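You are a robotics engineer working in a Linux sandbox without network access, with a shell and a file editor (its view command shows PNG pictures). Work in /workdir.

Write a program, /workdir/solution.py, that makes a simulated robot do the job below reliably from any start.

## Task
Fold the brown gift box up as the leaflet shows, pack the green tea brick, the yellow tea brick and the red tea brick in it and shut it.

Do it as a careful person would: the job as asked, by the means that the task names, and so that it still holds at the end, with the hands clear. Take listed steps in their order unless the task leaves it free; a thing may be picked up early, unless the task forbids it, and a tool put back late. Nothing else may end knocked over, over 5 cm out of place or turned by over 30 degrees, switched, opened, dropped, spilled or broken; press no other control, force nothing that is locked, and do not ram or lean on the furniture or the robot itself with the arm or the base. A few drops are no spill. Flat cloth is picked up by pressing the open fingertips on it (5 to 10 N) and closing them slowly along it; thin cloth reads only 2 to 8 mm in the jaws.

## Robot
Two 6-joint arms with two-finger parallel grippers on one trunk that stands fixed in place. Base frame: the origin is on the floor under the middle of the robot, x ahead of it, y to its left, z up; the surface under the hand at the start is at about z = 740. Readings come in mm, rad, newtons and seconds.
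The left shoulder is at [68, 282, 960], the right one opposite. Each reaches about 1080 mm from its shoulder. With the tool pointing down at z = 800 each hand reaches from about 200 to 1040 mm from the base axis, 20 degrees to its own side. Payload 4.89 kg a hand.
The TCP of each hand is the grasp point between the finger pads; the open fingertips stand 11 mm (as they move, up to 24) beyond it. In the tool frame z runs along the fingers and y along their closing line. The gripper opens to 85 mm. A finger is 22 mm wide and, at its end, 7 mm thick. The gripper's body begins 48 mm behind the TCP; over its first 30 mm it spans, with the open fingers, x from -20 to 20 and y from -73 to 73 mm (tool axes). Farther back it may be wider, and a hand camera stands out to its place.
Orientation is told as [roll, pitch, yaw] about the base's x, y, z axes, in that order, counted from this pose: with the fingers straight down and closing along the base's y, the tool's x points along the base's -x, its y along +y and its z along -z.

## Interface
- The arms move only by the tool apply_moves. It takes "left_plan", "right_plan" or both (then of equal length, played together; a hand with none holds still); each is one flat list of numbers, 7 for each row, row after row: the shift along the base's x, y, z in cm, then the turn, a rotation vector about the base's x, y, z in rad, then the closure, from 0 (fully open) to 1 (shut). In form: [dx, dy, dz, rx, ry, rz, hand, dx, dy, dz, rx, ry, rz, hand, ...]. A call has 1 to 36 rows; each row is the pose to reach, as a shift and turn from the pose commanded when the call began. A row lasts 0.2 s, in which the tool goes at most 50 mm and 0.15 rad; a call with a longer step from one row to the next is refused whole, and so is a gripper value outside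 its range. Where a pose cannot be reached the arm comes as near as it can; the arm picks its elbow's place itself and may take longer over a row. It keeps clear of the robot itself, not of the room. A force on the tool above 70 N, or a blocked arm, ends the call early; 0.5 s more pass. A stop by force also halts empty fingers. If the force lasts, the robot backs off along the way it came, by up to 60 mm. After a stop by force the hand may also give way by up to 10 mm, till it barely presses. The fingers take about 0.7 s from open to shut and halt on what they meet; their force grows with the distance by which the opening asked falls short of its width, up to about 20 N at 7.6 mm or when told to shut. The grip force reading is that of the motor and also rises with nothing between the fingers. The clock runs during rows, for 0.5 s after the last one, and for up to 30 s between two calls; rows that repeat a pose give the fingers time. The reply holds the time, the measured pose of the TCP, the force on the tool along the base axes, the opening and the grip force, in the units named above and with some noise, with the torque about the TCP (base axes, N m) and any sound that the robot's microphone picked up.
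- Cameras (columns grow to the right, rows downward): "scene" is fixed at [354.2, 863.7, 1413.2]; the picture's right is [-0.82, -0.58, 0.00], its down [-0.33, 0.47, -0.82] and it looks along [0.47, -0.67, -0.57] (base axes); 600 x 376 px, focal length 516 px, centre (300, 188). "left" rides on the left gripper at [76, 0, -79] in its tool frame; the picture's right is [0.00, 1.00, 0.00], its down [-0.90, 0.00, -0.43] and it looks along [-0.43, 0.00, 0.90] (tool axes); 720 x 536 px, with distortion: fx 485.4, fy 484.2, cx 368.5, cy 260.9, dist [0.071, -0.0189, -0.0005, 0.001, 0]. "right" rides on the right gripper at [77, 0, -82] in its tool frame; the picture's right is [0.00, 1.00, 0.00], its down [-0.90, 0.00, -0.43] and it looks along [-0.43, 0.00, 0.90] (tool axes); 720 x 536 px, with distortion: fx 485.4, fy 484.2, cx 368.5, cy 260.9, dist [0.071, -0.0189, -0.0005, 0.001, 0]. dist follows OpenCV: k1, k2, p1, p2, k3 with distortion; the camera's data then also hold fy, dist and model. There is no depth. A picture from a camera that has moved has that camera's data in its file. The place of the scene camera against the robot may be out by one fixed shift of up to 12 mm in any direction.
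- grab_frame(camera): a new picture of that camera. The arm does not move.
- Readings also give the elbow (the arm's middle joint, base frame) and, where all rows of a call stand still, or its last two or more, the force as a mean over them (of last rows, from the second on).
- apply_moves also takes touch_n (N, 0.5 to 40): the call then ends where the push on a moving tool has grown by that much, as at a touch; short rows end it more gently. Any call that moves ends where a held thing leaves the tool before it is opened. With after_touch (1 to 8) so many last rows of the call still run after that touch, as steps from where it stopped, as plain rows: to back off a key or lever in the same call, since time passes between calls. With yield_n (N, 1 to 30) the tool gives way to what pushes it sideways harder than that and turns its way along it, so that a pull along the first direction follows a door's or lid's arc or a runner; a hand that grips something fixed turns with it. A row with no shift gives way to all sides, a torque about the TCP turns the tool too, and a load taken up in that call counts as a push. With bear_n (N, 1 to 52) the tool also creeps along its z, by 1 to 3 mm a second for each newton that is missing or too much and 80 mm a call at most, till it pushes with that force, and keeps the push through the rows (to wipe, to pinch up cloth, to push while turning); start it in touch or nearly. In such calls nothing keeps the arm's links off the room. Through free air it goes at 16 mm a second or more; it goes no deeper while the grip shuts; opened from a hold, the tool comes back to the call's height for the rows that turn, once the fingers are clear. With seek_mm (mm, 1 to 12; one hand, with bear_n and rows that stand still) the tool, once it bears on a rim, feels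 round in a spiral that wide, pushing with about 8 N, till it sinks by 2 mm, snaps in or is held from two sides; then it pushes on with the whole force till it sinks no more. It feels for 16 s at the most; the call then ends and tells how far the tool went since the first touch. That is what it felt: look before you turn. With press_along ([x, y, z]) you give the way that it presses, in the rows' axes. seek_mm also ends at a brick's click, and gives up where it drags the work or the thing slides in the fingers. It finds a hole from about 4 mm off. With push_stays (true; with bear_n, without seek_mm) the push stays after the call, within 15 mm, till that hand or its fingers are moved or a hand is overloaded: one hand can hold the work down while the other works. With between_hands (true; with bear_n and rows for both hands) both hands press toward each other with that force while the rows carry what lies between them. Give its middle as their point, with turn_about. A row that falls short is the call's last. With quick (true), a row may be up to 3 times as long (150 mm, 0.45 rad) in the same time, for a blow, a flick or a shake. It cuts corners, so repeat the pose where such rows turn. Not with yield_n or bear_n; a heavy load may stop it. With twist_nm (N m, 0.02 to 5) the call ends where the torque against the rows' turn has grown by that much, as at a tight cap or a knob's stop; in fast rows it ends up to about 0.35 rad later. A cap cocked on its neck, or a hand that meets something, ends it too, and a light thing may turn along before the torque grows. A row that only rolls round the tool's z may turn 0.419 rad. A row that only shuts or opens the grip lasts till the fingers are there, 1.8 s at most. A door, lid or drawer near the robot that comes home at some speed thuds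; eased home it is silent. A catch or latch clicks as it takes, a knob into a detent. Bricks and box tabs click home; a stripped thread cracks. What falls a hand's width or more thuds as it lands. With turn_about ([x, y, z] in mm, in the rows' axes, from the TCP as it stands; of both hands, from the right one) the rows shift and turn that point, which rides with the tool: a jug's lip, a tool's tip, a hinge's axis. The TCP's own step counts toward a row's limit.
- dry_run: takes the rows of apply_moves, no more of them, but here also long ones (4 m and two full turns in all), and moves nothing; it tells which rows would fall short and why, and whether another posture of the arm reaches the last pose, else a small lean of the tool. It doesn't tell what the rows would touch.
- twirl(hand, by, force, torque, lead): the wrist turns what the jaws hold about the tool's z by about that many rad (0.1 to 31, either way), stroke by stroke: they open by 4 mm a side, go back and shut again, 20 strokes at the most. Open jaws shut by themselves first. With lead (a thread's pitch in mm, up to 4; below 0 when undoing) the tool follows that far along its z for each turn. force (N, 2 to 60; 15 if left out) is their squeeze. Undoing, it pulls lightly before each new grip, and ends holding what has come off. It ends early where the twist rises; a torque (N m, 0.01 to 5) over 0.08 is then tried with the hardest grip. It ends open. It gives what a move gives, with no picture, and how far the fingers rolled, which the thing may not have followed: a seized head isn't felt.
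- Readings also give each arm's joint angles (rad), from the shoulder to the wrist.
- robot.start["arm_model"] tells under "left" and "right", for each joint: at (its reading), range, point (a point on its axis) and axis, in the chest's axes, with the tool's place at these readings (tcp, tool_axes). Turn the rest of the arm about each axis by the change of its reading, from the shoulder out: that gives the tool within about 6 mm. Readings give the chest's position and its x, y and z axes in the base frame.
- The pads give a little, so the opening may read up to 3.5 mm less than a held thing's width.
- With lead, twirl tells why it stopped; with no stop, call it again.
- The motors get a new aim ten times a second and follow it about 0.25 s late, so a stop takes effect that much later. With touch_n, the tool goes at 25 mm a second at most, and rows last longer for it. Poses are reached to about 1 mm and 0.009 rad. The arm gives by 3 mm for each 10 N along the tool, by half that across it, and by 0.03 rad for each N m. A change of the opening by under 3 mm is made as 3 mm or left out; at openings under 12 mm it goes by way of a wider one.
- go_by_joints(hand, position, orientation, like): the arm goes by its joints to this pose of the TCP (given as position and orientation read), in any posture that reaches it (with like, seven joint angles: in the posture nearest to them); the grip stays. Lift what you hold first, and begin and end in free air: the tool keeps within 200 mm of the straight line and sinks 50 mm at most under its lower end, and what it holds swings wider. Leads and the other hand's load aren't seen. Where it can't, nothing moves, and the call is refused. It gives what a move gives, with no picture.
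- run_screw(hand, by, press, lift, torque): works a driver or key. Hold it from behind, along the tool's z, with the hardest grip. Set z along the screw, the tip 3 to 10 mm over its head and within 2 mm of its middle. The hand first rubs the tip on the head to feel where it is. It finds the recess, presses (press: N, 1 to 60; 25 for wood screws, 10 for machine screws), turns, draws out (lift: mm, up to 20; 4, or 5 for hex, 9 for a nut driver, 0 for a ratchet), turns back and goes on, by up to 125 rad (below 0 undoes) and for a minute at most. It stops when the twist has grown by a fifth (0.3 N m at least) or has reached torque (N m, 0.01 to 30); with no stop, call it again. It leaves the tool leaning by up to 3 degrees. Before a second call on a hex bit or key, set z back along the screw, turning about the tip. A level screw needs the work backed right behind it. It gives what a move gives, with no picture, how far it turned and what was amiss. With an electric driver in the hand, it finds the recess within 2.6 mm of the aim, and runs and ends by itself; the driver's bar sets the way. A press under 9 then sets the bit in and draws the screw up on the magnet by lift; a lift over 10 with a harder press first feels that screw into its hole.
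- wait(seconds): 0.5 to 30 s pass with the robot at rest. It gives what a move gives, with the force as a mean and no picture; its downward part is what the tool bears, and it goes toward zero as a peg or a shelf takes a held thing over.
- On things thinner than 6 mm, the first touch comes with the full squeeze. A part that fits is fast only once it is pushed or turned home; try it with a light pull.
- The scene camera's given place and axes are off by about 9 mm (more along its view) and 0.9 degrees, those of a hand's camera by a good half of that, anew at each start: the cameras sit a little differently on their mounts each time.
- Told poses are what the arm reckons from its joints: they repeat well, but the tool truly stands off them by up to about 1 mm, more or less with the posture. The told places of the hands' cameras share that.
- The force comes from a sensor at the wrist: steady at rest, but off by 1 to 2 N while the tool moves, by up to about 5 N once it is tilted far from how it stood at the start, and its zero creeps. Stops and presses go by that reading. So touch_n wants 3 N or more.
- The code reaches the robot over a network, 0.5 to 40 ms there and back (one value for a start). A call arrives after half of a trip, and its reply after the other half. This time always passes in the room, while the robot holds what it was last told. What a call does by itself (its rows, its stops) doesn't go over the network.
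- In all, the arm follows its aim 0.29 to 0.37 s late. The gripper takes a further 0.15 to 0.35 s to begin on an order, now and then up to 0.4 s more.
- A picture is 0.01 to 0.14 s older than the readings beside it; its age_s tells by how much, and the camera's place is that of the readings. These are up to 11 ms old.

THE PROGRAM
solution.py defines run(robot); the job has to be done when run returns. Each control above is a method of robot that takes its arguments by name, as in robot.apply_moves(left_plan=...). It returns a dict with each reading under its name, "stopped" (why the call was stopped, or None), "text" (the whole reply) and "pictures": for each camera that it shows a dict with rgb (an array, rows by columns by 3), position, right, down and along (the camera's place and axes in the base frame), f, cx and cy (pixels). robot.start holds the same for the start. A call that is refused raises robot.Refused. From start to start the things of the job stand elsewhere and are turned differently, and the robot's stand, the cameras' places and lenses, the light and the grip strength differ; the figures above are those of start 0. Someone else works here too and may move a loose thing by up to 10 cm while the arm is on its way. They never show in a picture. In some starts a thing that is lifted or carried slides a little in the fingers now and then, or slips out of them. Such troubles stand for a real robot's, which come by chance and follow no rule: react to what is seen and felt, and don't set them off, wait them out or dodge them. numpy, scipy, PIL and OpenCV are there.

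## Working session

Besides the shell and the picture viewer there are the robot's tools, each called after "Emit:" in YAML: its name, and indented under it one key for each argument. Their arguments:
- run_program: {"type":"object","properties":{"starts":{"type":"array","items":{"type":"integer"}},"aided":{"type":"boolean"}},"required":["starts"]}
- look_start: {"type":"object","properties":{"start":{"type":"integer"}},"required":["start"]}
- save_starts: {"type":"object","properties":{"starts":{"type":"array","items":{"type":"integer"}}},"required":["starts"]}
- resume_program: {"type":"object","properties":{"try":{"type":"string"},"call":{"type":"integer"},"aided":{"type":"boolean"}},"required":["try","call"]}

Start 0 reads:
t: 0.0
left_position: [539.5, 312.8, 977.2]
left_orientation: [0.0, 0.0, 0.002]
left_force: [0.0, 0.0, 0.0]
left_ft_torque: [0.0, 0.0, 0.0]
left_grip_width: 85.1
left_grasp_force: 0.0
left_joint angles: [-0.056, 0.04, 0.0, 1.965, 2.005, 1.571, -0.056]
left_elbow: [77.8, 414.0, 1385.0]
right_position: [666.5, -176.2, 1034.1]
right_orientation: [0.0, 0.0, 0.0]
right_force: [0.0, 0.0, 0.0]
right_ft_torque: [0.0, 0.0, 0.0]
right_grip_width: 85.1
right_grasp_force: 0.0
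right_joint angles: [0.176, 0.377, 0.0, 1.398, 1.773, 1.571, 0.176]
right_elbow: [213.1, -386.1, 1355.0]
chest position: [-0.1, -0.1, 960.2]
chest axes: [[1.0, 0.0, 0.0], [0.0, 1.0, 0.0], [0.0, 0.0, 1.0]]
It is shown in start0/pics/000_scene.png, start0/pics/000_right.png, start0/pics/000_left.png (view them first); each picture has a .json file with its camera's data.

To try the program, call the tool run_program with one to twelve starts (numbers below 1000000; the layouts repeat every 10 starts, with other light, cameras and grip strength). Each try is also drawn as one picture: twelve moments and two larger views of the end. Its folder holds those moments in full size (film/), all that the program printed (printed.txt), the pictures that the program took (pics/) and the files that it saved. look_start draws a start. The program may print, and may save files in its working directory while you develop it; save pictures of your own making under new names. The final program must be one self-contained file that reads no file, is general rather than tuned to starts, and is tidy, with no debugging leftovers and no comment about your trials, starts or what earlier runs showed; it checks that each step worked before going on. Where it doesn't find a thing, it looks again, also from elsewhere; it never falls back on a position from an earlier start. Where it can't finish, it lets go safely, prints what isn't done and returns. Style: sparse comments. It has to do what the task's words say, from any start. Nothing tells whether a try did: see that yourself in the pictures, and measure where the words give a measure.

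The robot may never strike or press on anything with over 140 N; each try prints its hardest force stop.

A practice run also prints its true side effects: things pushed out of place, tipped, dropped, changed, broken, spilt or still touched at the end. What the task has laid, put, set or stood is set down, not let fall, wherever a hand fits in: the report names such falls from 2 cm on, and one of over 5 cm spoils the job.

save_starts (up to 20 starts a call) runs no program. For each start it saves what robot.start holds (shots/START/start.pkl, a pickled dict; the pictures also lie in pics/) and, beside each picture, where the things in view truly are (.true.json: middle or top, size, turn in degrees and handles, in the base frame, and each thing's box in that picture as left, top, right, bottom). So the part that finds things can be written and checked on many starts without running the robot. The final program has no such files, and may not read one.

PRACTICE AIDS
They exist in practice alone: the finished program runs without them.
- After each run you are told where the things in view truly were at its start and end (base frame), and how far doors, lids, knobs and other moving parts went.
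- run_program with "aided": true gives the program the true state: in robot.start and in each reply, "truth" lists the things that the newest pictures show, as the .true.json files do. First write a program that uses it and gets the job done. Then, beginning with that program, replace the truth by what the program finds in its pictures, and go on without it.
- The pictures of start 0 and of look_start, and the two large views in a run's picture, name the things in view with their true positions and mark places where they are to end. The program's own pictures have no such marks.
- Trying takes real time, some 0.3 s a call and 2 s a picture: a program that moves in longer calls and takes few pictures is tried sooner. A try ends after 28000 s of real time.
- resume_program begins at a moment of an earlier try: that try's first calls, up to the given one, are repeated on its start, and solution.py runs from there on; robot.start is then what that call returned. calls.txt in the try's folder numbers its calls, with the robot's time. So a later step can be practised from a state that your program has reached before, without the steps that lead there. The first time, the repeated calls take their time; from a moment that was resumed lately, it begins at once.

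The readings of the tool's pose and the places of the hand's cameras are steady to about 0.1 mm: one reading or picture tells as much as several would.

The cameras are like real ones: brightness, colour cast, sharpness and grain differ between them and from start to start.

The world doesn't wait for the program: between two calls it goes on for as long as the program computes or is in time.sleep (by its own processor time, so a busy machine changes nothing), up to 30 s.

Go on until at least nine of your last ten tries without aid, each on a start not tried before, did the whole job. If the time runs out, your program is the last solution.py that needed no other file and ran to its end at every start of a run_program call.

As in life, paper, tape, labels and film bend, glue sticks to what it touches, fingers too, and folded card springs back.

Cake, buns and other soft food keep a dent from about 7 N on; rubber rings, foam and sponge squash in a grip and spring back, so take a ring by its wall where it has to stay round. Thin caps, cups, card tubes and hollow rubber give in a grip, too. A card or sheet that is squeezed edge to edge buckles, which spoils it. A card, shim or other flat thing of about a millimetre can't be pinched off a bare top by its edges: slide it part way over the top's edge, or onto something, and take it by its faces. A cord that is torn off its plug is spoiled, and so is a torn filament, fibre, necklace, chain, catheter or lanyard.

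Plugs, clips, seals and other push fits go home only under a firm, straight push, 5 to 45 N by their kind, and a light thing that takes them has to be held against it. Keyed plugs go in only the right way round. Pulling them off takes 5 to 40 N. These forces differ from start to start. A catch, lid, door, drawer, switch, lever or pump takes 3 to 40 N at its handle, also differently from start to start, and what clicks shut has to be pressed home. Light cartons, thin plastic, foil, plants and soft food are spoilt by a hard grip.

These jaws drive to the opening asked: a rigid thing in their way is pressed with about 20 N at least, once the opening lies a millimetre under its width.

```bash
cd /workdir; ls -laR . | head -50; cat start0/pics/*.json; nproc; free -g; python3 -V
```

```text
.:
total 16
drwxr-xr-x  4 agent agent 4096 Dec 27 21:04 .
drwxr-xr-x 22 root  root  4096 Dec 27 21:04 ..
drwxr-xr-x  2 agent agent 4096 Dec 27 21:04 pics
drwxr-xr-x  3 agent agent 4096 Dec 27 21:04 start0

./pics:
total 8
drwxr-xr-x 2 agent agent 4096 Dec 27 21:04 .
drwxr-xr-x 4 agent agent 4096 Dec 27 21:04 ..

./start0:
total 12
drwxr-xr-x 3 agent agent 4096 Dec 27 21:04 .
drwxr-xr-x 4 agent agent 4096 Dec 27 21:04 ..
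drwxr-xr-x 2 agent agent 4096 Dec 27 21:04 pics

./start0/pics:
total 1300
drwxr-xr-x 2 agent agent   4096 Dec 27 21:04 .
drwxr-xr-x 3 agent agent   4096 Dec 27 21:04 ..
-rw-r--r-- 1 agent agent    267 Jan  1  1970 000_left.json
-rw-r--r-- 1 agent agent 553342 Jan  1  1970 000_left.png
-rw-r--r-- 1 agent agent    270 Jan  1  1970 000_right.json
-rw-r--r-- 1 agent agent 410888 Jan  1  1970 000_right.png
-rw-r--r-- 1 agent agent    197 Jan  1  1970 000_scene.json
-rw-r--r-- 1 agent agent 339536 Jan  1  1970 000_scene.png
{"position": [463.4, 313.4, 1056.2], "right": [-0.001, 1.0, -0.0004], "down": [0.9026, 0.0011, 0.4305], "along": [0.4305, 0.0, -0.9026], "f": 485.4, "cx": 368.5, "cy": 260.9, "fy": 484.2, "dist": [0.071, -0.0189, -0.0005, 0.001, 0], "model": "radial", "age_s": 0.018}{"position": [590.9, -176.1, 1114.7], "right": [0.0003, 1.0, -0.0], "down": [0.9027, -0.0002, 0.4303], "along": [0.4303, -0.0002, -0.9027], "f": 485.4, "cx": 368.5, "cy": 260.9, "fy": 484.2, "dist": [0.071, -0.0189, -0.0005, 0.001, 0], "model": "radial", "age_s": 0.047}{"position": [354.2, 863.7, 1413.2], "right": [-0.8176, -0.5758, 0.0], "down": [-0.3307, 0.4695, -0.8187], "along": [0.4714, -0.6693, -0.5743], "f": 516.5, "cx": 300.0, "cy": 188.0, "age_s": 0.038}2
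               total        used        free      shared  buff/cache   available
Mem:               3           0           3           0           0           3
Swap:              0           0           0
Python 3.13.15
```

View /workdir/start0/pics/000_scene.png

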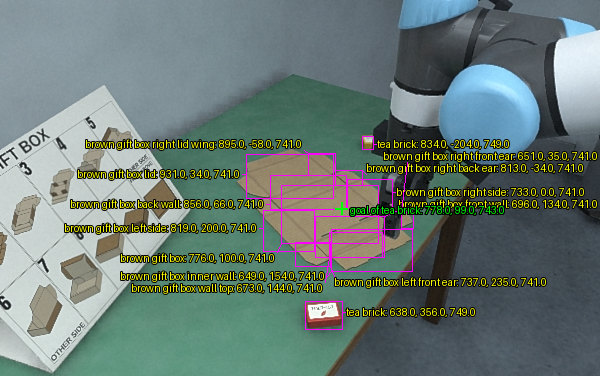

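View /workdir/start0/pics/000_right.png

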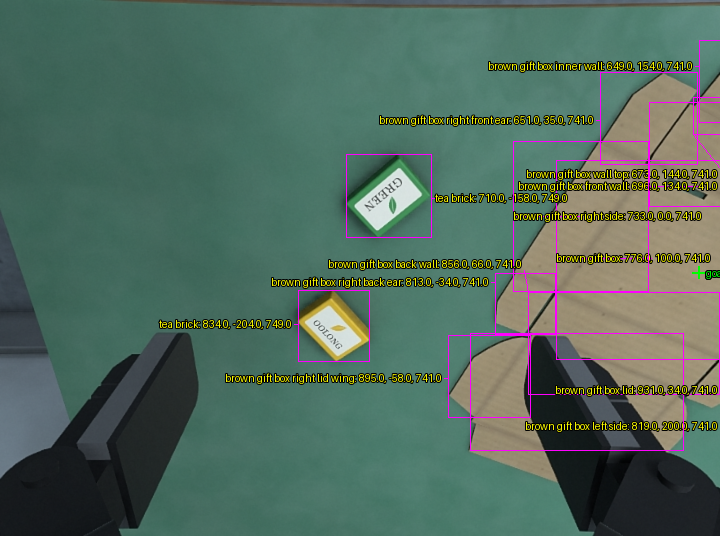

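View /workdir/start0/pics/000_left.png

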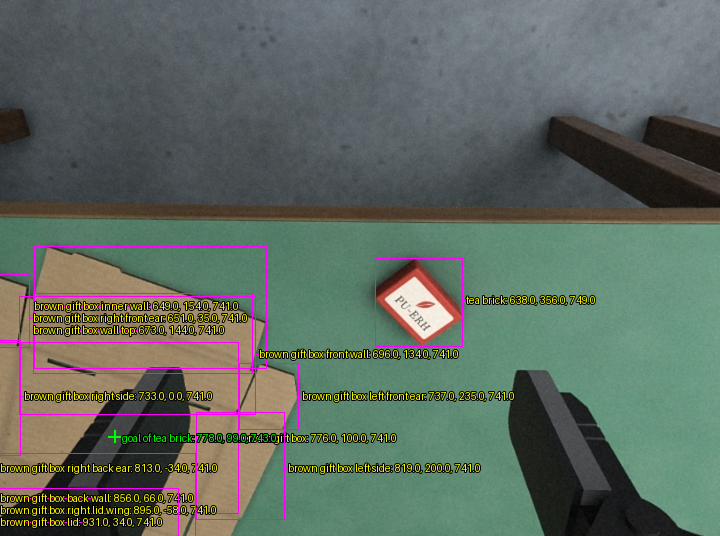

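Emit:
save_starts:
  starts: [0,1,2,3,4,5,6,7,8,9,10,11,12,13,14,15,16,17,18,19]

```text
shots/0: start.pkl, pics/000_scene.true.json, pics/000_right.true.json, pics/000_left.true.json
shots/1: start.pkl, pics/000_scene.true.json, pics/000_right.true.json, pics/000_left.true.json
shots/2: start.pkl, pics/000_scene.true.json, pics/000_right.true.json, pics/000_left.true.json
shots/3: start.pkl, pics/000_scene.true.json, pics/000_right.true.json, pics/000_left.true.json
shots/4: start.pkl, pics/000_scene.true.json, pics/000_right.true.json, pics/000_left.true.json
shots/5: start.pkl, pics/000_scene.true.json, pics/000_right.true.json, pics/000_left.true.json
shots/6: start.pkl, pics/000_scene.true.json, pics/000_right.true.json, pics/000_left.true.json
shots/7: start.pkl, pics/000_scene.true.json, pics/000_right.true.json, pics/000_left.true.json
shots/8: start.pkl, pics/000_scene.true.json, pics/000_right.true.json, pics/000_left.true.json
shots/9: start.pkl, pics/000_scene.true.json, pics/000_right.true.json, pics/000_left.true.json
shots/10: start.pkl, pics/000_scene.true.json, pics/000_right.true.json, pics/000_left.true.json
shots/11: start.pkl, pics/000_scene.true.json, pics/000_right.true.json, pics/000_left.true.json
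shots/12: start.pkl, pics/000_scene.true.json, pics/000_right.true.json, pics/000_left.true.json
shots/13: start.pkl, pics/000_scene.true.json, pics/000_right.true.json, pics/000_left.true.json
shots/14: start.pkl, pics/000_scene.true.json, pics/000_right.true.json, pics/000_left.true.json
shots/15: start.pkl, pics/000_scene.true.json, pics/000_right.true.json, pics/000_left.true.json
shots/16: start.pkl, pics/000_scene.true.json, pics/000_right.true.json, pics/000_left.true.json
shots/17: start.pkl, pics/000_scene.true.json, pics/000_right.true.json, pics/000_left.true.json
shots/18: start.pkl, pics/000_scene.true.json, pics/000_right.true.json, pics/000_left.true.json
shots/19: start.pkl, pics/000_scene.true.json, pics/000_right.true.json, pics/000_left.true.json
```

```bash
cd /workdir; ls -R shots/0; python3 -c "
import json,pickle
for c in ['scene']:
    d=json.load(open(f'shots/0/pics/000_{c}.true.json'))
    print(json.dumps(d)[:6000])
s=pickle.load(open('shots/0/start.pkl','rb'))
for k,v in s.items():
    if k!='pictures': print(k,':',v)
for k,v in s['pictures'].items(): print(k,{a:(b if a!='rgb' else b.shape) for a,b in v.items()})
"; pip list 2>/dev/null
```

```text
shots/0:
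pics
start.pkl

shots/0/pics:
000_left.json
000_left.png
000_left.true.json
000_right.json
000_right.png
000_right.true.json
000_scene.json
000_scene.png
000_scene.true.json
{"time_s": 0.0, "things": [{"name": "brown gift box", "centre": [776.0, 100.0, 741.0], "size": [173.0, 128.0, 3.0], "yaw": -113.0, "tilt": 0, "foot_top_z": [740.0, 743.0], "box": [281, 185, 378, 243]}, {"name": "tea brick", "centre": [710.0, -158.0, 749.0], "size": [56.0, 40.0, 18.0], "yaw": -48.0, "tilt": 0, "foot_top_z": [740.0, 758.0]}, {"name": "brown gift box inside", "top": [778.0, 99.0, 743.0], "size": [146.0, 91.0], "yaw": -113.0}, {"name": "tea brick", "centre": [834.0, -204.0, 749.0], "size": [56.0, 40.0, 18.0], "yaw": 38.0, "tilt": 0, "foot_top_z": [740.0, 758.0], "box": [362, 136, 373, 149]}, {"name": "tea brick", "centre": [638.0, 356.0, 749.0], "size": [56.0, 40.0, 18.0], "yaw": 41.0, "tilt": 0, "foot_top_z": [740.0, 758.0], "box": [305, 301, 342, 329]}, {"name": "brown gift box inner wall", "centre": [649.0, 154.0, 741.0], "handles": [[636.0, 160.0, 741.0]], "moves": "turns", "axis": [0.39, 0.92, 0.0], "pivot": [670.0, 145.0, 741.0], "now": 0.0, "shut_open": [90.0, 0.0], "box": [331, 229, 412, 271]}, {"name": "brown gift box left front ear", "centre": [737.0, 235.0, 741.0], "handles": [[713.0, 235.0, 741.0]], "moves": "turns", "axis": [0.39, 0.92, 0.0], "pivot": [764.0, 225.0, 741.0], "now": -0.0, "shut_open": [90.0, 0.0], "box": [295, 242, 330, 266]}, {"name": "brown gift box wall top", "centre": [673.0, 144.0, 741.0], "moves": "turns", "axis": [0.39, 0.92, 0.0], "pivot": [676.0, 143.0, 741.0], "now": -0.0, "shut_open": [90.0, 0.0], "box": [329, 232, 382, 257]}, {"name": "brown gift box front wall", "centre": [696.0, 134.0, 741.0], "moves": "turns", "axis": [0.39, 0.92, 0.0], "pivot":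 [717.0, 125.0, 741.0], "now": -0.0, "shut_open": [90.0, 0.0], "box": [315, 216, 384, 257]}, {"name": "brown gift box right side", "centre": [733.0, 0.0, 741.0], "moves": "turns", "axis": [-0.92, 0.39, 0.0], "pivot": [742.0, 20.0, 741.0], "now": 0.0, "shut_open": [90.0, 0.0], "box": [347, 179, 392, 209]}, {"name": "brown gift box right back ear", "centre": [813.0, -34.0, 741.0], "handles": [[832.0, -38.0, 741.0]], "moves": "turns", "axis": [-0.39, -0.92, 0.0], "pivot": [789.0, -25.0, 741.0], "now": 0.0, "shut_open": [90.0, 0.0], "box": [335, 170, 362, 185]}, {"name": "brown gift box right front ear", "centre": [651.0, 35.0, 741.0], "handles": [[632.0, 47.0, 741.0]], "moves": "turns", "axis": [0.39, 0.92, 0.0], "pivot": [677.0, 23.0, 741.0], "now": -0.0, "shut_open": [90.0, 0.0], "box": [401, 212, 413, 228]}, {"name": "brown gift box left side", "centre": [819.0, 200.0, 741.0], "moves": "turns", "axis": [0.92, -0.39, 0.0], "pivot": [810.0, 179.0, 741.0], "now": 0.0, "shut_open": [90.0, 0.0], "box": [263, 210, 314, 251]}, {"name": "brown gift box right lid wing", "centre": [895.0, -58.0, 741.0], "handles": [[899.0, -74.0, 741.0]], "moves": "turns", "axis": [-0.92, 0.39, 0.0], "pivot": [899.0, -42.0, 741.0], "now": 0.0, "shut_open": [90.0, 0.0], "box": [308, 153, 335, 175]}, {"name": "brown gift box back wall", "centre": [856.0, 66.0, 741.0], "moves": "turns", "axis": [-0.39, -0.92, 0.0], "pivot": [835.0, 75.0, 741.0], "now": -0.0, "shut_open": [90.0, 0.0], "box": [270, 175, 346, 209]}, {"name": "brown gift box lid", "centre": [931.0, 34.0, 741.0], "moves": "turns", "axis": [-0.39, -0.92, 0.0], "pivot": [876.0, 57.0, 741.0], "now": -0.0, "shut_open": [90.0, 0.0], "box": [246, 154, 333, 198]}]}
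stopped : None
text : t: 0.0
left_position: [539.5, 312.8, 977.2]
left_orientation: [0.0, 0.0, 0.002]
left_force: [0.0, 0.0, 0.0]
left_ft_torque: [0.0, 0.0, 0.0]
left_grip_width: 85.1
left_grasp_force: 0.0
left_joint angles: [-0.056, 0.04, 0.0, 1.965, 2.005, 1.571, -0.056]
left_elbow: [77.8, 414.0, 1385.0]
right_position: [666.5, -176.2, 1034.1]
right_orientation: [0.0, 0.0, 0.0]
right_force: [0.0, 0.0, 0.0]
right_ft_torque: [0.0, 0.0, 0.0]
right_grip_width: 85.1
right_grasp_force: 0.0
right_joint angles: [0.176, 0.377, 0.0, 1.398, 1.773, 1.571, 0.176]
right_elbow: [213.1, -386.1, 1355.0]
chest position: [-0.1, -0.1, 960.2]
chest axes: [[1.0, 0.0, 0.0], [0.0, 1.0, 0.0], [0.0, 0.0, 1.0]]
t : 0.0
left_position : [539.5, 312.8, 977.2]
left_orientation : [0.0, 0.0, 0.002]
left_force : [0.0, 0.0, 0.0]
left_ft_torque : [0.0, 0.0, 0.0]
left_grip_width : 85.1
left_grasp_force : 0.0
left_joint angles : [-0.056, 0.04, 0.0, 1.965, 2.005, 1.571, -0.056]
left_elbow : [77.8, 414.0, 1385.0]
right_position : [666.5, -176.2, 1034.1]
right_orientation : [0.0, 0.0, 0.0]
right_force : [0.0, 0.0, 0.0]
right_ft_torque : [0.0, 0.0, 0.0]
right_grip_width : 85.1
right_grasp_force : 0.0
right_joint angles : [0.176, 0.377, 0.0, 1.398, 1.773, 1.571, 0.176]
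right_elbow : [213.1, -386.1, 1355.0]
chest position : [-0.1, -0.1, 960.2]
chest axes : [[1.0, 0.0, 0.0], [0.0, 1.0, 0.0], [0.0, 0.0, 1.0]]
arm_model : {'left': {'at': [-0.05655, 0.04084, 0.0, 1.96542, 2.00591, 1.57027, -0.05515], 'range': [[-2.96706, 2.96706], [-1.65806, 1.95477], [0.0, 0.0], [0.03491, 2.86234], [-1.15192, 4.76475], [-2.96706, 2.96706], [-3.05433, 3.05433]], 'point': [[60.0, 420.0, 0.0], [67.8, 282.2, 0.0], [67.8, 282.2, 0.0], [77.8, 414.0, 424.6], [432.6, 434.1, 259.3], [439.8, 307.3, 259.3], [539.6, 312.9, 159.3]], 'axis': [[0.0, 0.0, -1.0], [-0.0565, 0.9984, 0.0], [0.0, 0.0, 0.0], [-0.0565, 0.9984, 0.0], [0.0565, -0.9984, 0.0], [0.9984, 0.0565, -0.0003], [0.0002, 0.0005, 1.0]], 'slides': [False, False, False, False, False, False, False], 'tcp': [539.6, 312.8, 17.2], 'tool_axes': [[-1.0, -0.0014, 0.0002], [-0.0014, 1.0, -0.0005], [-0.0002, -0.0005, -1.0]]}, 'right': {'at': [0.17558, 0.37612, 0.0, 1.39801, 1.77378, 1.57097, 0.17558], 'range': [[-2.96706, 2.96706], [-1.65806, 1.95477], [0.0, 0.0], [0.03491, 2.86234], [-1.15192, 4.76475], [-2.96706, 2.96706], [-3.05433, 3.05433]], 'point': [[60.0, -420.0, 0.0], [35.9, -284.1, 0.0], [35.9, -284.1, 0.0], [212.5, -385.8, 395.3], [590.5, -318.8, 316.1], [568.4, -193.8, 316.1], [666.8, -176.3, 216.0]], 'axis': [[0.0, 0.0, 1.0], [-0.1746, 0.9846, 0.0], [0.0, 0.0, 0.0], [-0.1746, 0.9846, 0.0], [0.1746, -0.9846, 0.0], [-0.9846, -0.1746, 0.0004], [-0.0004, -0.0002, -1.0]], 'slides': [False, False, False, False, False, False, False], 'tcp': [666.7, -176.4, 74.0], 'tool_axes': [[-1.0, 0.0, 0.0004], [0.0, 1.0, -0.0002], [-0.0004, -0.0002, -1.0]]}}
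scene {'position': array([ 354.2,  863.7, 1413.2]), 'right': array([-0.8176, -0.5758,  0.    ]), 'down': array([-0.3307,  0.4695, -0.8187]), 'along': array([ 0.4714, -0.6693, -0.5743]), 'f': 516.5, 'cx': 300.0, 'cy': 188.0, 'age_s': 0.038, 'rgb': (376, 600, 3)}
right {'position': array([ 590.9, -176.1, 1114.7]), 'right': array([ 3.e-04,  1.e+00, -0.e+00]), 'down': array([ 9.027e-01, -2.000e-04,  4.303e-01]), 'along': array([ 4.303e-01, -2.000e-04, -9.027e-01]), 'f': 485.4, 'cx': 368.5, 'cy': 260.9, 'fy': 484.2, 'dist': array([ 0.071 , -0.0189, -0.0005,  0.001 ,  0.    ]), 'model': 'radial', 'age_s': 0.047, 'rgb': (536, 720, 3)}
left {'position': array([ 463.4,  313.4, 1056.2]), 'right': array([-1.e-03,  1.e+00, -4.e-04]), 'down': array([0.9026, 0.0011, 0.4305]), 'along': array([ 0.4305,  0.    , -0.9026]), 'f': 485.4, 'cx': 368.5, 'cy': 260.9, 'fy': 484.2, 'dist': array([ 0.071 , -0.0189, -0.0005,  0.001 ,  0.    ]), 'model': 'radial', 'age_s': 0.018, 'rgb': (536, 720, 3)}
```

```bash
cd /workdir; mkdir -p my; python3 -c "
import pickle,numpy as np,cv2
ims=[]
for i in range(10):
    s=pickle.load(open(f'shots/{i}/start.pkl','rb'))
    im=s['pictures']['scene']['rgb'][:,:,::-1].copy()
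    cv2.putText(im,str(i),(5,25),0,1,(0,0,255),2)
    ims.append(im)
ims+= [np.zeros_like(im)]*2
cv2.imwrite('my/scenes.png',np.vstack([np.hstack(ims[i*3:i*3+3]) for i in range(4)]))
"
```

```text
(no output)
```

View /workdir/my/scenes.png

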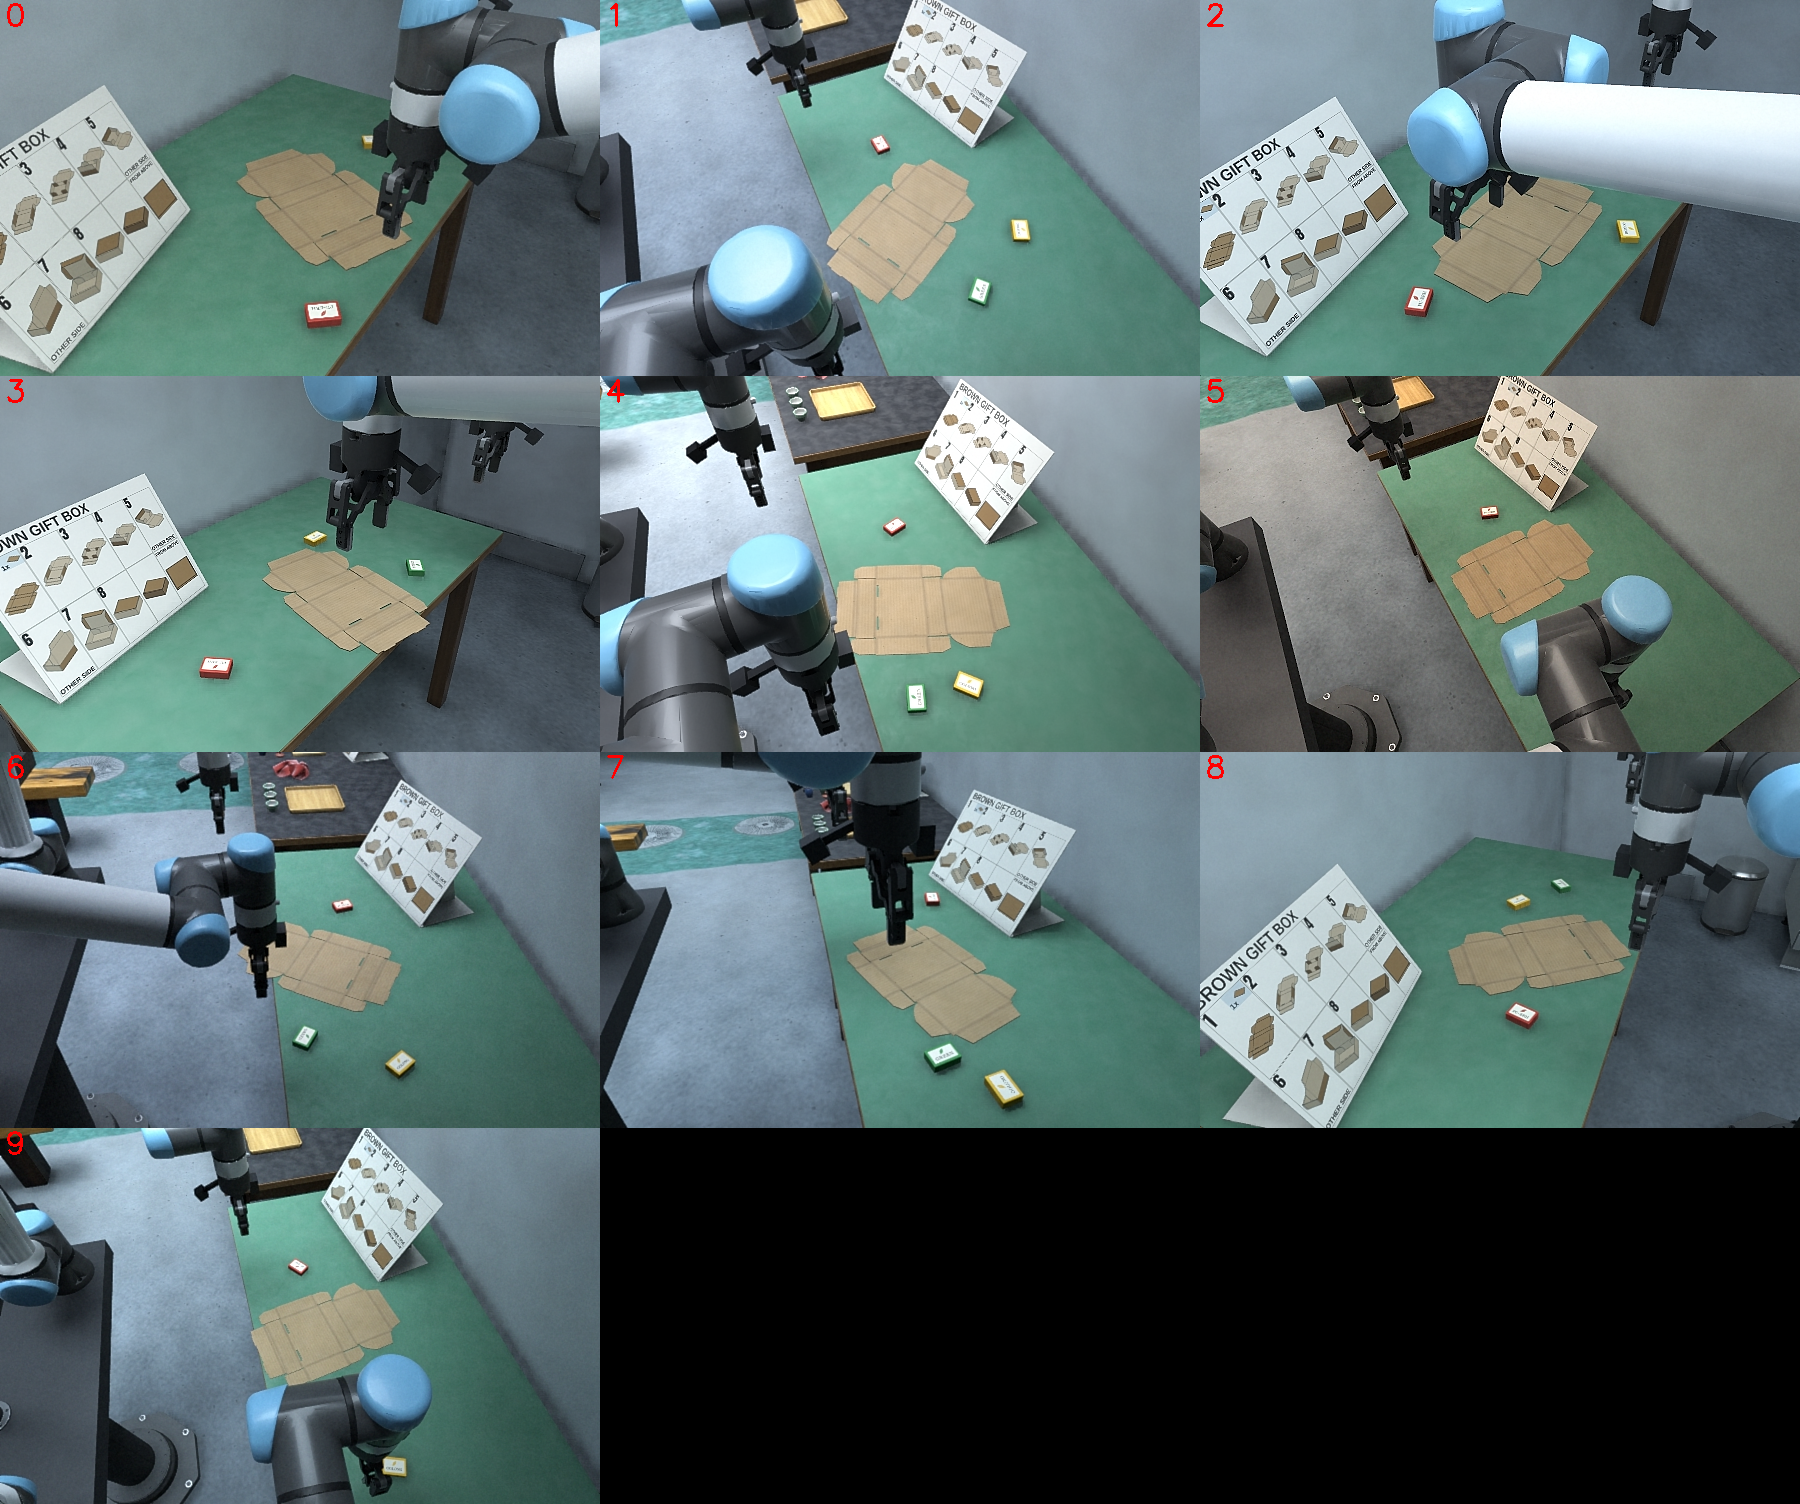

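```bash
cd /workdir; python3 -c "
import json,pickle,numpy as np
for i in range(20):
    th={}
    br=set()
    for c in ['scene','left','right']:
        d=json.load(open(f'shots/{i}/pics/000_{c}.true.json'))
        for t in d['things']:
            if t['name']=='tea brick': br.add((tuple(t['centre']),tuple(t['size']),t['yaw']))
            else: th[t['name']]=t
    b=th.get('brown gift box')
    s=pickle.load(open(f'shots/{i}/start.pkl','rb'))
    print(i,b['centre'],b['size'],b['yaw'],'lid',th.get('brown gift box lid',{}).get('centre'), s['left_position'],s['right_position'],s['chest position'])
    print('    ',sorted(br))
    if i<3: print(list(th))
    others=[k for k in th if not k.startswith('brown')]
    if others: print(others)
"
python3 -c "
import json,pickle,numpy as np
for i in [0,1,4,9]:
    th={}
    for c in ['scene','left','right']:
        d=json.load(open(f'/workdir/shots/{i}/pics/000_{c}.true.json'))
        for t in d['things']:
            th[t['name']]=t
    b=th['brown gift box']; c=np.array(b['centre']); a=np.radians(b['yaw'])
    R=np.array([[np.cos(a),np.sin(a),0],[-np.sin(a),np.cos(a),0],[0,0,1]])
    print(i)
    for k,t in sorted(th.items()):
        if 'pivot' in t:
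            print(f'{k[15:]:18s}',np.round(R@(t['centre']-c),1),'piv',np.round(R@(t['pivot']-c),1),'ax',np.round(R@t['axis'],2),t['shut_open'],[np.round(R@(h-c),1) for h in t.get('handles',[])])
"; python3 -c "import mujoco" ; python3 -c "import matplotlib"; python3 -c "import scipy,cv2;print(scipy.__version__,cv2.__version__)"; which gcc g++ cc
```

```text
0 [776.0, 100.0, 741.0] [173.0, 128.0, 3.0] -113.0 lid [931.0, 34.0, 741.0] [539.5, 312.8, 977.2] [666.5, -176.2, 1034.1] [-0.1, -0.1, 960.2]
     [((638.0, 356.0, 749.0), (56.0, 40.0, 18.0), 41.0), ((710.0, -158.0, 749.0), (56.0, 40.0, 18.0), -48.0), ((834.0, -204.0, 749.0), (56.0, 40.0, 18.0), 38.0)]
['brown gift box', 'brown gift box inside', 'brown gift box inner wall', 'brown gift box left front ear', 'brown gift box wall top', 'brown gift box front wall', 'brown gift box right side', 'brown gift box right back ear', 'brown gift box right front ear', 'brown gift box left side', 'brown gift box right lid wing', 'brown gift box back wall', 'brown gift box lid']
1 [766.0, -71.0, 741.0] [173.0, 128.0, 3.0] -62.0 lid [915.0, 8.0, 741.0] [678.5, 261.5, 991.4] [554.4, -351.1, 1066.3] [0.0, 0.1, 960.1]
     [((855.0, 220.0, 749.0), (56.0, 40.0, 18.0), 92.0), ((890.0, -291.0, 749.0), (56.0, 40.0, 18.0), 43.0), ((1066.0, -199.0, 749.0), (56.0, 40.0, 18.0), -117.0)]
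['brown gift box', 'brown gift box inside', 'brown gift box left back ear', 'brown gift box left side', 'brown gift box left lid wing', 'brown gift box left front ear', 'brown gift box right front ear', 'brown gift box inner wall', 'brown gift box wall top', 'brown gift box back wall', 'brown gift box front wall', 'brown gift box lid', 'brown gift box lid flap']
2 [828.0, 2.0, 741.0] [173.0, 128.0, 3.0] 4.0 lid [815.0, 169.0, 741.0] [693.1, 339.5, 1037.0] [693.5, -253.3, 1028.5] [-0.0, 0.1, 960.0]
     [((626.0, -77.0, 749.0), (56.0, 40.0, 18.0), 127.0), ((796.0, -297.0, 749.0), (56.0, 40.0, 18.0), -111.0), ((840.0, 342.0, 749.0), (56.0, 40.0, 18.0), -61.0)]
['brown gift box', 'brown gift box inside', 'brown gift box left front ear', 'brown gift box lid flap', 'brown gift box inner wall', 'brown gift box left lid wing', 'brown gift box wall top', 'brown gift box front wall', 'brown gift box lid', 'brown gift box left side', 'brown gift box left back ear', 'brown gift box right lid wing', 'brown gift box back wall']
3 [765.0, -35.0, 741.0] [173.0, 128.0, 3.0] -103.0 lid None [611.6, 201.8, 1076.4] [628.1, -343.4, 1004.8] [-0.0, 0.1, 959.9]
     [((724.0, -254.0, 749.0), (56.0, 40.0, 18.0), 126.0), ((838.0, 320.0, 749.0), (56.0, 40.0, 18.0), 35.0), ((1018.0, -207.0, 749.0), (56.0, 40.0, 18.0), -94.0)]
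4 [773.0, 18.0, 741.0] [173.0, 128.0, 3.0] -108.0 lid None [528.2, 188.6, 1059.5] [554.9, -248.4, 1019.0] [0.2, 0.2, 960.0]
     [((724.0, -216.0, 749.0), (56.0, 40.0, 18.0), 74.0), ((841.0, -227.0, 749.0), (56.0, 40.0, 18.0), -44.0), ((848.0, 279.0, 749.0), (56.0, 40.0, 18.0), 22.0)]
5 [783.0, 4.0, 741.0] [173.0, 128.0, 3.0] -89.0 lid None [606.7, 287.8, 1016.5] [704.1, -388.6, 1006.3] [-0.0, 0.1, 960.0]
     [((670.0, -258.0, 749.0), (56.0, 40.0, 18.0), 114.0), ((838.0, -243.0, 749.0), (56.0, 40.0, 18.0), 85.0), ((839.0, 238.0, 749.0), (56.0, 40.0, 18.0), -21.0)]
6 [846.0, 55.0, 741.0] [173.0, 128.0, 3.0] 59.0 lid [703.0, 143.0, 741.0] [572.3, 275.6, 1073.0] [640.6, -205.2, 978.6] [-0.0, -0.0, 960.0]
     [((735.0, -181.0, 749.0), (56.0, 40.0, 18.0), -124.0), ((912.0, 314.0, 749.0), (56.0, 40.0, 18.0), 12.0), ((932.0, -279.0, 749.0), (56.0, 40.0, 18.0), 35.0)]
7 [774.0, 102.0, 741.0] [173.0, 128.0, 3.0] -159.0 lid None [631.8, 238.0, 1035.0] [631.5, -216.1, 1070.2] [0.1, 0.1, 960.2]
     [((736.0, -190.0, 749.0), (56.0, 40.0, 18.0), 12.0), ((811.0, -279.0, 749.0), (56.0, 40.0, 18.0), 98.0), ((908.0, 383.0, 749.0), (56.0, 40.0, 18.0), 78.0)]
8 [764.0, 79.0, 741.0] [173.0, 128.0, 3.0] -50.0 lid None [560.9, 346.4, 1023.4] [688.3, -259.7, 1032.5] [0.1, -0.2, 960.2]
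     [((755.0, 339.0, 749.0), (56.0, 40.0, 18.0), 171.0), ((852.0, -215.0, 749.0), (56.0, 40.0, 18.0), -41.0), ((933.0, -74.0, 749.0), (56.0, 40.0, 18.0), -119.0)]
9 [735.0, 63.0, 741.0] [173.0, 128.0, 3.0] -81.0 lid None [606.2, 292.8, 1014.6] [707.3, -332.2, 1035.5] [-0.0, 0.0, 959.9]
     [((749.0, -157.0, 749.0), (56.0, 40.0, 18.0), -157.0), ((761.0, 317.0, 749.0), (56.0, 40.0, 18.0), 127.0), ((831.0, -337.0, 749.0), (56.0, 40.0, 18.0), -20.0)]
10 [776.0, 100.0, 741.0] [173.0, 128.0, 3.0] -113.0 lid None [685.9, 351.5, 984.6] [531.5, -176.3, 1023.8] [0.1, 0.1, 960.1]
     [((638.0, 356.0, 749.0), (56.0, 40.0, 18.0), 41.0), ((710.0, -158.0, 749.0), (56.0, 40.0, 18.0), -48.0), ((834.0, -204.0, 749.0), (56.0, 40.0, 18.0), 38.0)]
['leaflet']
11 [766.0, -71.0, 741.0] [173.0, 128.0, 3.0] -62.0 lid None [560.2, 217.6, 1021.0] [672.8, -398.4, 1035.8] [-0.0, 0.0, 959.9]
     [((855.0, 220.0, 749.0), (56.0, 40.0, 18.0), 92.0), ((890.0, -291.0, 749.0), (56.0, 40.0, 18.0), 43.0), ((1066.0, -199.0, 749.0), (56.0, 40.0, 18.0), -117.0)]
12 [828.0, 2.0, 741.0] [173.0, 128.0, 3.0] 4.0 lid [815.0, 169.0, 741.0] [634.9, 307.8, 1017.2] [666.5, -312.6, 1015.6] [-0.0, -0.0, 960.0]
     [((626.0, -77.0, 749.0), (56.0, 40.0, 18.0), 127.0), ((796.0, -297.0, 749.0), (56.0, 40.0, 18.0), -111.0), ((840.0, 342.0, 749.0), (56.0, 40.0, 18.0), -61.0)]
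13 [765.0, -35.0, 741.0] [173.0, 128.0, 3.0] -103.0 lid None [528.5, 187.2, 1068.7] [586.6, -280.9, 1006.3] [-0.1, -0.1, 960.1]
     [((724.0, -254.0, 749.0), (56.0, 40.0, 18.0), 126.0), ((838.0, 320.0, 749.0), (56.0, 40.0, 18.0), 35.0), ((1018.0, -207.0, 749.0), (56.0, 40.0, 18.0), -94.0)]
14 [773.0, 18.0, 741.0] [173.0, 128.0, 3.0] -108.0 lid None [645.4, 213.0, 1046.8] [631.6, -278.7, 1069.2] [0.1, -0.0, 960.1]
     [((724.0, -216.0, 749.0), (56.0, 40.0, 18.0), 74.0), ((841.0, -227.0, 749.0), (56.0, 40.0, 18.0), -44.0), ((848.0, 279.0, 749.0), (56.0, 40.0, 18.0), 22.0)]
15 [783.0, 4.0, 741.0] [173.0, 128.0, 3.0] -89.0 lid None [602.3, 263.9, 1080.8] [691.8, -366.1, 1016.5] [-0.0, -0.1, 959.9]
     [((670.0, -258.0, 749.0), (56.0, 40.0, 18.0), 114.0), ((838.0, -243.0, 749.0), (56.0, 40.0, 18.0), 85.0), ((839.0, 238.0, 749.0), (56.0, 40.0, 18.0), -21.0)]
16 [846.0, 55.0, 741.0] [173.0, 128.0, 3.0] 59.0 lid [703.0, 143.0, 741.0] [632.8, 295.0, 973.5] [633.7, -330.9, 986.0] [0.0, 0.2, 959.9]
     [((735.0, -181.0, 749.0), (56.0, 40.0, 18.0), -124.0), ((912.0, 314.0, 749.0), (56.0, 40.0, 18.0), 12.0), ((932.0, -279.0, 749.0), (56.0, 40.0, 18.0), 35.0)]
17 [774.0, 102.0, 741.0] [173.0, 128.0, 3.0] -159.0 lid None [591.5, 228.2, 1082.2] [536.5, -162.5, 1076.9] [0.1, -0.1, 960.0]
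     [((736.0, -190.0, 749.0), (56.0, 40.0, 18.0), 12.0), ((811.0, -279.0, 749.0), (56.0, 40.0, 18.0), 98.0), ((908.0, 383.0, 749.0), (56.0, 40.0, 18.0), 78.0)]
18 [764.0, 79.0, 741.0] [173.0, 128.0, 3.0] -50.0 lid None [534.5, 281.6, 1039.9] [523.8, -199.8, 1057.2] [0.1, -0.1, 959.9]
     [((755.0, 339.0, 749.0), (56.0, 40.0, 18.0), 171.0), ((852.0, -215.0, 749.0), (56.0, 40.0, 18.0), -41.0), ((933.0, -74.0, 749.0), (56.0, 40.0, 18.0), -119.0)]
19 [735.0, 63.0, 741.0] [173.0, 128.0, 3.0] -81.0 lid None [531.2, 177.9, 1073.9] [608.8, -302.4, 1055.0] [-0.1, 0.2, 960.1]
     [((749.0, -157.0, 749.0), (56.0, 40.0, 18.0), -157.0), ((761.0, 317.0, 749.0), (56.0, 40.0, 18.0), 127.0), ((831.0, -337.0, 749.0), (56.0, 40.0, 18.0), -20.0)]
0
back wall          [ 0.  86.9  0. ] piv [-0.  64.1  0. ] ax [1. 0. 0.] [90.0, 0.0] []
front wall         [ -0.  -86.9   0. ] piv [  0.  -64.1   0. ] ax [-1. -0.  0.] [90.0, 0.0] []
inner wall         [-1.00e-01 -1.38e+02  0.00e+00] piv [  -0.  -115.2    0. ] ax [-1. -0.  0.] [90.0, 0.0] [array([  -0.5, -152.3,    0. ])]
left front ear     [-109.   -88.6    0. ] piv [-110.4  -59.9    0. ] ax [-1. -0.  0.] [90.0, 0.0] [array([ -99.7, -110.7,    0. ])]
left side          [-108.9    0.5    0. ] piv [-86.    0.4   0. ] ax [-0.  1.  0.] [90.0, 0.0] []
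lid                [  0.2 168.5   0. ] piv [  0.5 108.9   0. ] ax [1. 0. 0.] [90.0, 0.0] []
right back ear     [108.9  86.4   0. ] piv [110.   60.8   0. ] ax [1. 0. 0.] [90.0, 0.0] [array([105.1, 105.5,   0. ])]
right front ear    [108.7 -89.7   0. ] piv [109.6 -61.    0. ] ax [-1. -0.  0.] [90.0, 0.0] [array([ 105.1, -111.8,    0. ])]
right lid wing     [ 98.9 171.3   0. ] piv [ 82.7 168.7   0. ] ax [ 0. -1.  0.] [90.0, 0.0] [array([112.1, 181.2,   0. ])]
right side         [108.9  -0.5   0. ] piv [86.9 -0.   0. ] ax [ 0. -1.  0.] [90.0, 0.0] []
wall top           [  -0.3 -112.     0. ] piv [  -0.5 -108.9    0. ] ax [-1. -0.  0.] [90.0, 0.0] []
1
back wall          [-0.1 87.2  0. ] piv [ 0.3 64.4  0. ] ax [1. 0. 0.] [90.0, 0.0] []
front wall         [ -0.4 -85.9   0. ] piv [  0.2 -63.5   0. ] ax [-1. -0.  0.] [90.0, 0.0] []
inner wall         [  -0.8 -137.8    0. ] piv [  -0.2 -115.4    0. ] ax [-1. -0.  0.] [90.0, 0.0] [array([  -0.2, -151.6,    0. ])]
left back ear      [-109.2   86.4    0. ] piv [-110.3   60.9    0. ] ax [1. 0. 0.] [90.0, 0.0] [array([-100.3,  105.4,    0. ])]
left front ear     [-109.6  -89.     0. ] piv [-110.2  -60.3    0. ] ax [-1. -0.  0.] [90.0, 0.0] [array([ -99.9, -111.1,    0. ])]
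left lid wing      [-99.  171.6   0. ] piv [-82.6 168.5   0. ] ax [-0.  1.  0.] [90.0, 0.0] [array([-110.9,  181.3,    0. ])]
left side          [-109.6    0.5    0. ] piv [-86.8   0.8   0. ] ax [-0.  1.  0.] [90.0, 0.0] []
lid                [  0.2 168.6   0. ] piv [ -0.8 109.2   0. ] ax [1. 0. 0.] [90.0, 0.0] []
lid flap           [ -0.5 246.1   0. ] piv [-1.000e-01  2.277e+02  0.000e+00] ax [1. 0. 0.] [90.0, 0.0] [array([ -0.7, 256.4,   0. ])]
right front ear    [109.2 -88.6   0. ] piv [109.4 -60.4   0. ] ax [-1. -0.  0.] [90.0, 0.0] [array([ 104.1, -110.9,    0. ])]
wall top           [   0.3 -112.3    0. ] piv [  -0.  -108.7    0. ] ax [-1. -0.  0.] [90.0, 0.0] []
4
front wall         [  0.9 -87.    0. ] piv [  0.8 -63.9   0. ] ax [-1.   -0.01  0.  ] [90.0, 0.0] []
inner wall         [   1.8 -138.2    0. ] piv [   1.  -116.4    0. ] ax [-1.   -0.01  0.  ] [90.0, 0.0] [array([   1.1, -152.1,    0. ])]
left front ear     [-108.5  -89.9    0. ] piv [-109.3  -61.8    0. ] ax [-1.   -0.01  0.  ] [90.0, 0.0] [array([ -99.2, -112.1,    0. ])]
left side          [-109.1   -0.8    0. ] piv [-86.   -0.6   0. ] ax [-0.01  1.    0.  ] [90.0, 0.0] []
right back ear     [108.5  86.8   0. ] piv [109.3  61.8   0. ] ax [1.   0.01 0.  ] [90.0, 0.0] [array([104.2, 106.4,   0. ])]
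right front ear    [109.7 -88.4   0. ] piv [110.9 -59.7   0. ] ax [-1.   -0.01  0.  ] [90.0, 0.0] [array([ 105.4, -110.9,    0. ])]
right side         [109.1   0.8   0. ] piv [87.   0.9  0. ] ax [ 0.01 -1.    0.  ] [90.0, 0.0] []
wall top           [   0.7 -112.3    0. ] piv [   0.8 -109.1    0. ] ax [-1.   -0.01  0.  ] [90.0, 0.0] []
9
back wall          [-0.4 87.1  0. ] piv [ 0.1 64.8  0. ] ax [1. 0. 0.] [90.0, 0.0] []
front wall         [ -0.5 -86.    0. ] piv [  0.  -63.8   0. ] ax [-1. -0.  0.] [90.0, 0.0] []
inner wall         [   0.5 -137.8    0. ] piv [-1.000e-01 -1.154e+02  0.000e+00] ax [-1. -0.  0.] [90.0, 0.0] [array([   0.2, -151.9,    0. ])]
left back ear      [-109.9   86.2    0. ] piv [-109.8   60.9    0. ] ax [1. 0. 0.] [90.0, 0.0] [array([-100.6,  106.1,    0. ])]
left front ear     [-109.3  -89.     0. ] piv [-109.8  -60.6    0. ] ax [-1. -0.  0.] [90.0, 0.0] [array([ -99.6, -110.8,    0. ])]
left lid wing      [-99.4 171.7   0. ] piv [-82.6 169.    0. ] ax [-0.  1.  0.] [90.0, 0.0] [array([-111.9,  181.7,    0. ])]
left side          [-1.093e+02  1.000e-01  0.000e+00] piv [-87.    0.6   0. ] ax [-0.  1.  0.] [90.0, 0.0] []
right back ear     [109.  87.   0.] piv [109.   61.7   0. ] ax [1. 0. 0.] [90.0, 0.0] [array([103.9, 106.1,   0. ])]
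right front ear    [108.6 -88.1   0. ] piv [110.  -59.9   0. ] ax [-1. -0.  0.] [90.0, 0.0] [array([ 105. , -110.8,    0. ])]
right side         [108.5   1.    0. ] piv [86.1  0.5  0. ] ax [ 0. -1.  0.] [90.0, 0.0] []
wall top           [  -0.6 -112.3    0. ] piv [ 1.000e-01 -1.083e+02  0.000e+00] ax [-1. -0.  0.] [90.0, 0.0] []
1.16.1 4.12.0Traceback (most recent call last):
  File "<string>", line 1, in <module>
    import matplotlib
ModuleNotFoundError: No module named 'matplotlib'
which: no gcc in (/usr/local/sbin:/usr/local/bin:/usr/sbin:/usr/bin:/sbin:/bin)
which: no g++ in (/usr/local/sbin:/usr/local/bin:/usr/sbin:/usr/bin:/sbin:/bin)
which: no cc in (/usr/local/sbin:/usr/local/bin:/usr/sbin:/usr/bin:/sbin:/bin)
```

Emit:
look_start:
  start: 3

```text
t: 0.0
left_position: [611.6, 201.8, 1076.4]
left_orientation: [0.0, -0.002, 0.0]
left_force: [0.0, 0.0, 0.0]
left_ft_torque: [0.0, 0.0, 0.0]
left_grip_width: 85.3
left_grasp_force: 0.0
left_joint angles: [0.148, 0.213, 0.0, 1.504, 1.717, 1.571, 0.148]
left_elbow: [147.9, 400.0, 1375.0]
right_position: [628.1, -343.4, 1004.8]
right_orientation: [0.0, 0.0, 0.002]
right_force: [0.0, 0.0, 0.0]
right_ft_torque: [0.0, 0.0, 0.0]
right_grip_width: 85.3
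right_grasp_force: 0.0
right_joint angles: [-0.101, 0.206, 0.0, 1.7, 1.906, 1.571, -0.103]
right_elbow: [148.1, -422.2, 1376.0]
chest position: [-0.0, 0.1, 959.9]
chest axes: [[1.0, 0.0, 0.0], [0.0, 1.0, 0.0], [0.0, 0.0, 1.0]]
pictures: runs/002_start3/pics/000_scene.png, runs/002_start3/pics/000_right.png, runs/002_start3/pics/000_left.png
```

```bash
cd /workdir; cat > lib0.py <<'E'
import numpy as np, cv2, pickle
from scipy.spatial.transform import Rotation as Rot, Slerp
R0=np.diag([-1.,1,-1])
def pose(r,h):
    return np.array(r[h+'_position'],float), Rot.from_euler('xyz',r[h+'_orientation']).as_matrix()@R0
def ori(roll=0,pitch=0,yaw=0):
    return Rot.from_euler('xyz',[roll,pitch,yaw],degrees=True).as_matrix()@R0
class B:
    def __init__(s,robot):
        s.r=robot; s.last=robot.start
        s.cmd={h:pose(s.last,h) for h in('left','right')}
        s.g={'left':0.,'right':0.}
    def go(s,h,p,R=None,g=None,step=45,**kw):
        p0,Q=s.cmd[h]
        R=Q if R is None else R
        g=s.g[h] if g is None else g
        p=np.array(p,float)
        rv=Rot.from_matrix(R@Q.T).as_rotvec()
        n=int(max(1,np.ceil(np.linalg.norm(p-p0)/step),np.ceil(np.linalg.norm(rv)/0.14)))
        rows=[]
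        for i in range(1,n+1):
            rows+=list((p-p0)*i/n/10)+list(rv*i/n)+[g]
        rows+=rows[-7:]
        s.last=s.r.apply_moves(**{h+'_plan':[float(x) for x in rows]},**kw)
        s.cmd[h]=(p,R); s.g[h]=g
        if s.last['stopped']: s.cmd[h]=pose(s.last,h)
        return s.last
E
cat > head.py <<'E'
E
cat lib0.py > solution.py; cat >> solution.py <<'E'
def run(robot):
    b=B(robot)
    print(robot.start.get('truth'))
    r=b.go('left',[800,420,1020],ori(0,-35,16))
    print(r['text'], r.keys(), r['pictures'].keys())
    r=robot.grab_frame(camera='left'); print(r['text'], r.keys())
    for y,z in [(540,1000),(420,1000),(320,1000),(540,920),(420,920),(320,920)]:
        x=900-(y-420)*0.28-(1000-z)*0.6
        r=b.go('left',[x,y,z-20],ori(0,-35,16))
        r=robot.grab_frame(camera='left')
    b.go('left',[600,400,1050],ori(0,0,0))
    b.go('right',[720,60,1050],ori(0,15,-23))
    r=robot.grab_frame(camera='right')
    pickle.dump(r,open('top.pkl','wb'))
    b.go('right',[700,130,900],ori(0,15,-23))
    r=robot.grab_frame(camera='right')
    pickle.dump(r,open('top2.pkl','wb'))
    b.go('right',[900,50,900],ori(0,15,-23))
    r=robot.grab_frame(camera='right')
    pickle.dump(r,open('top3.pkl','wb'))
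E
```

```text
(no output)
```

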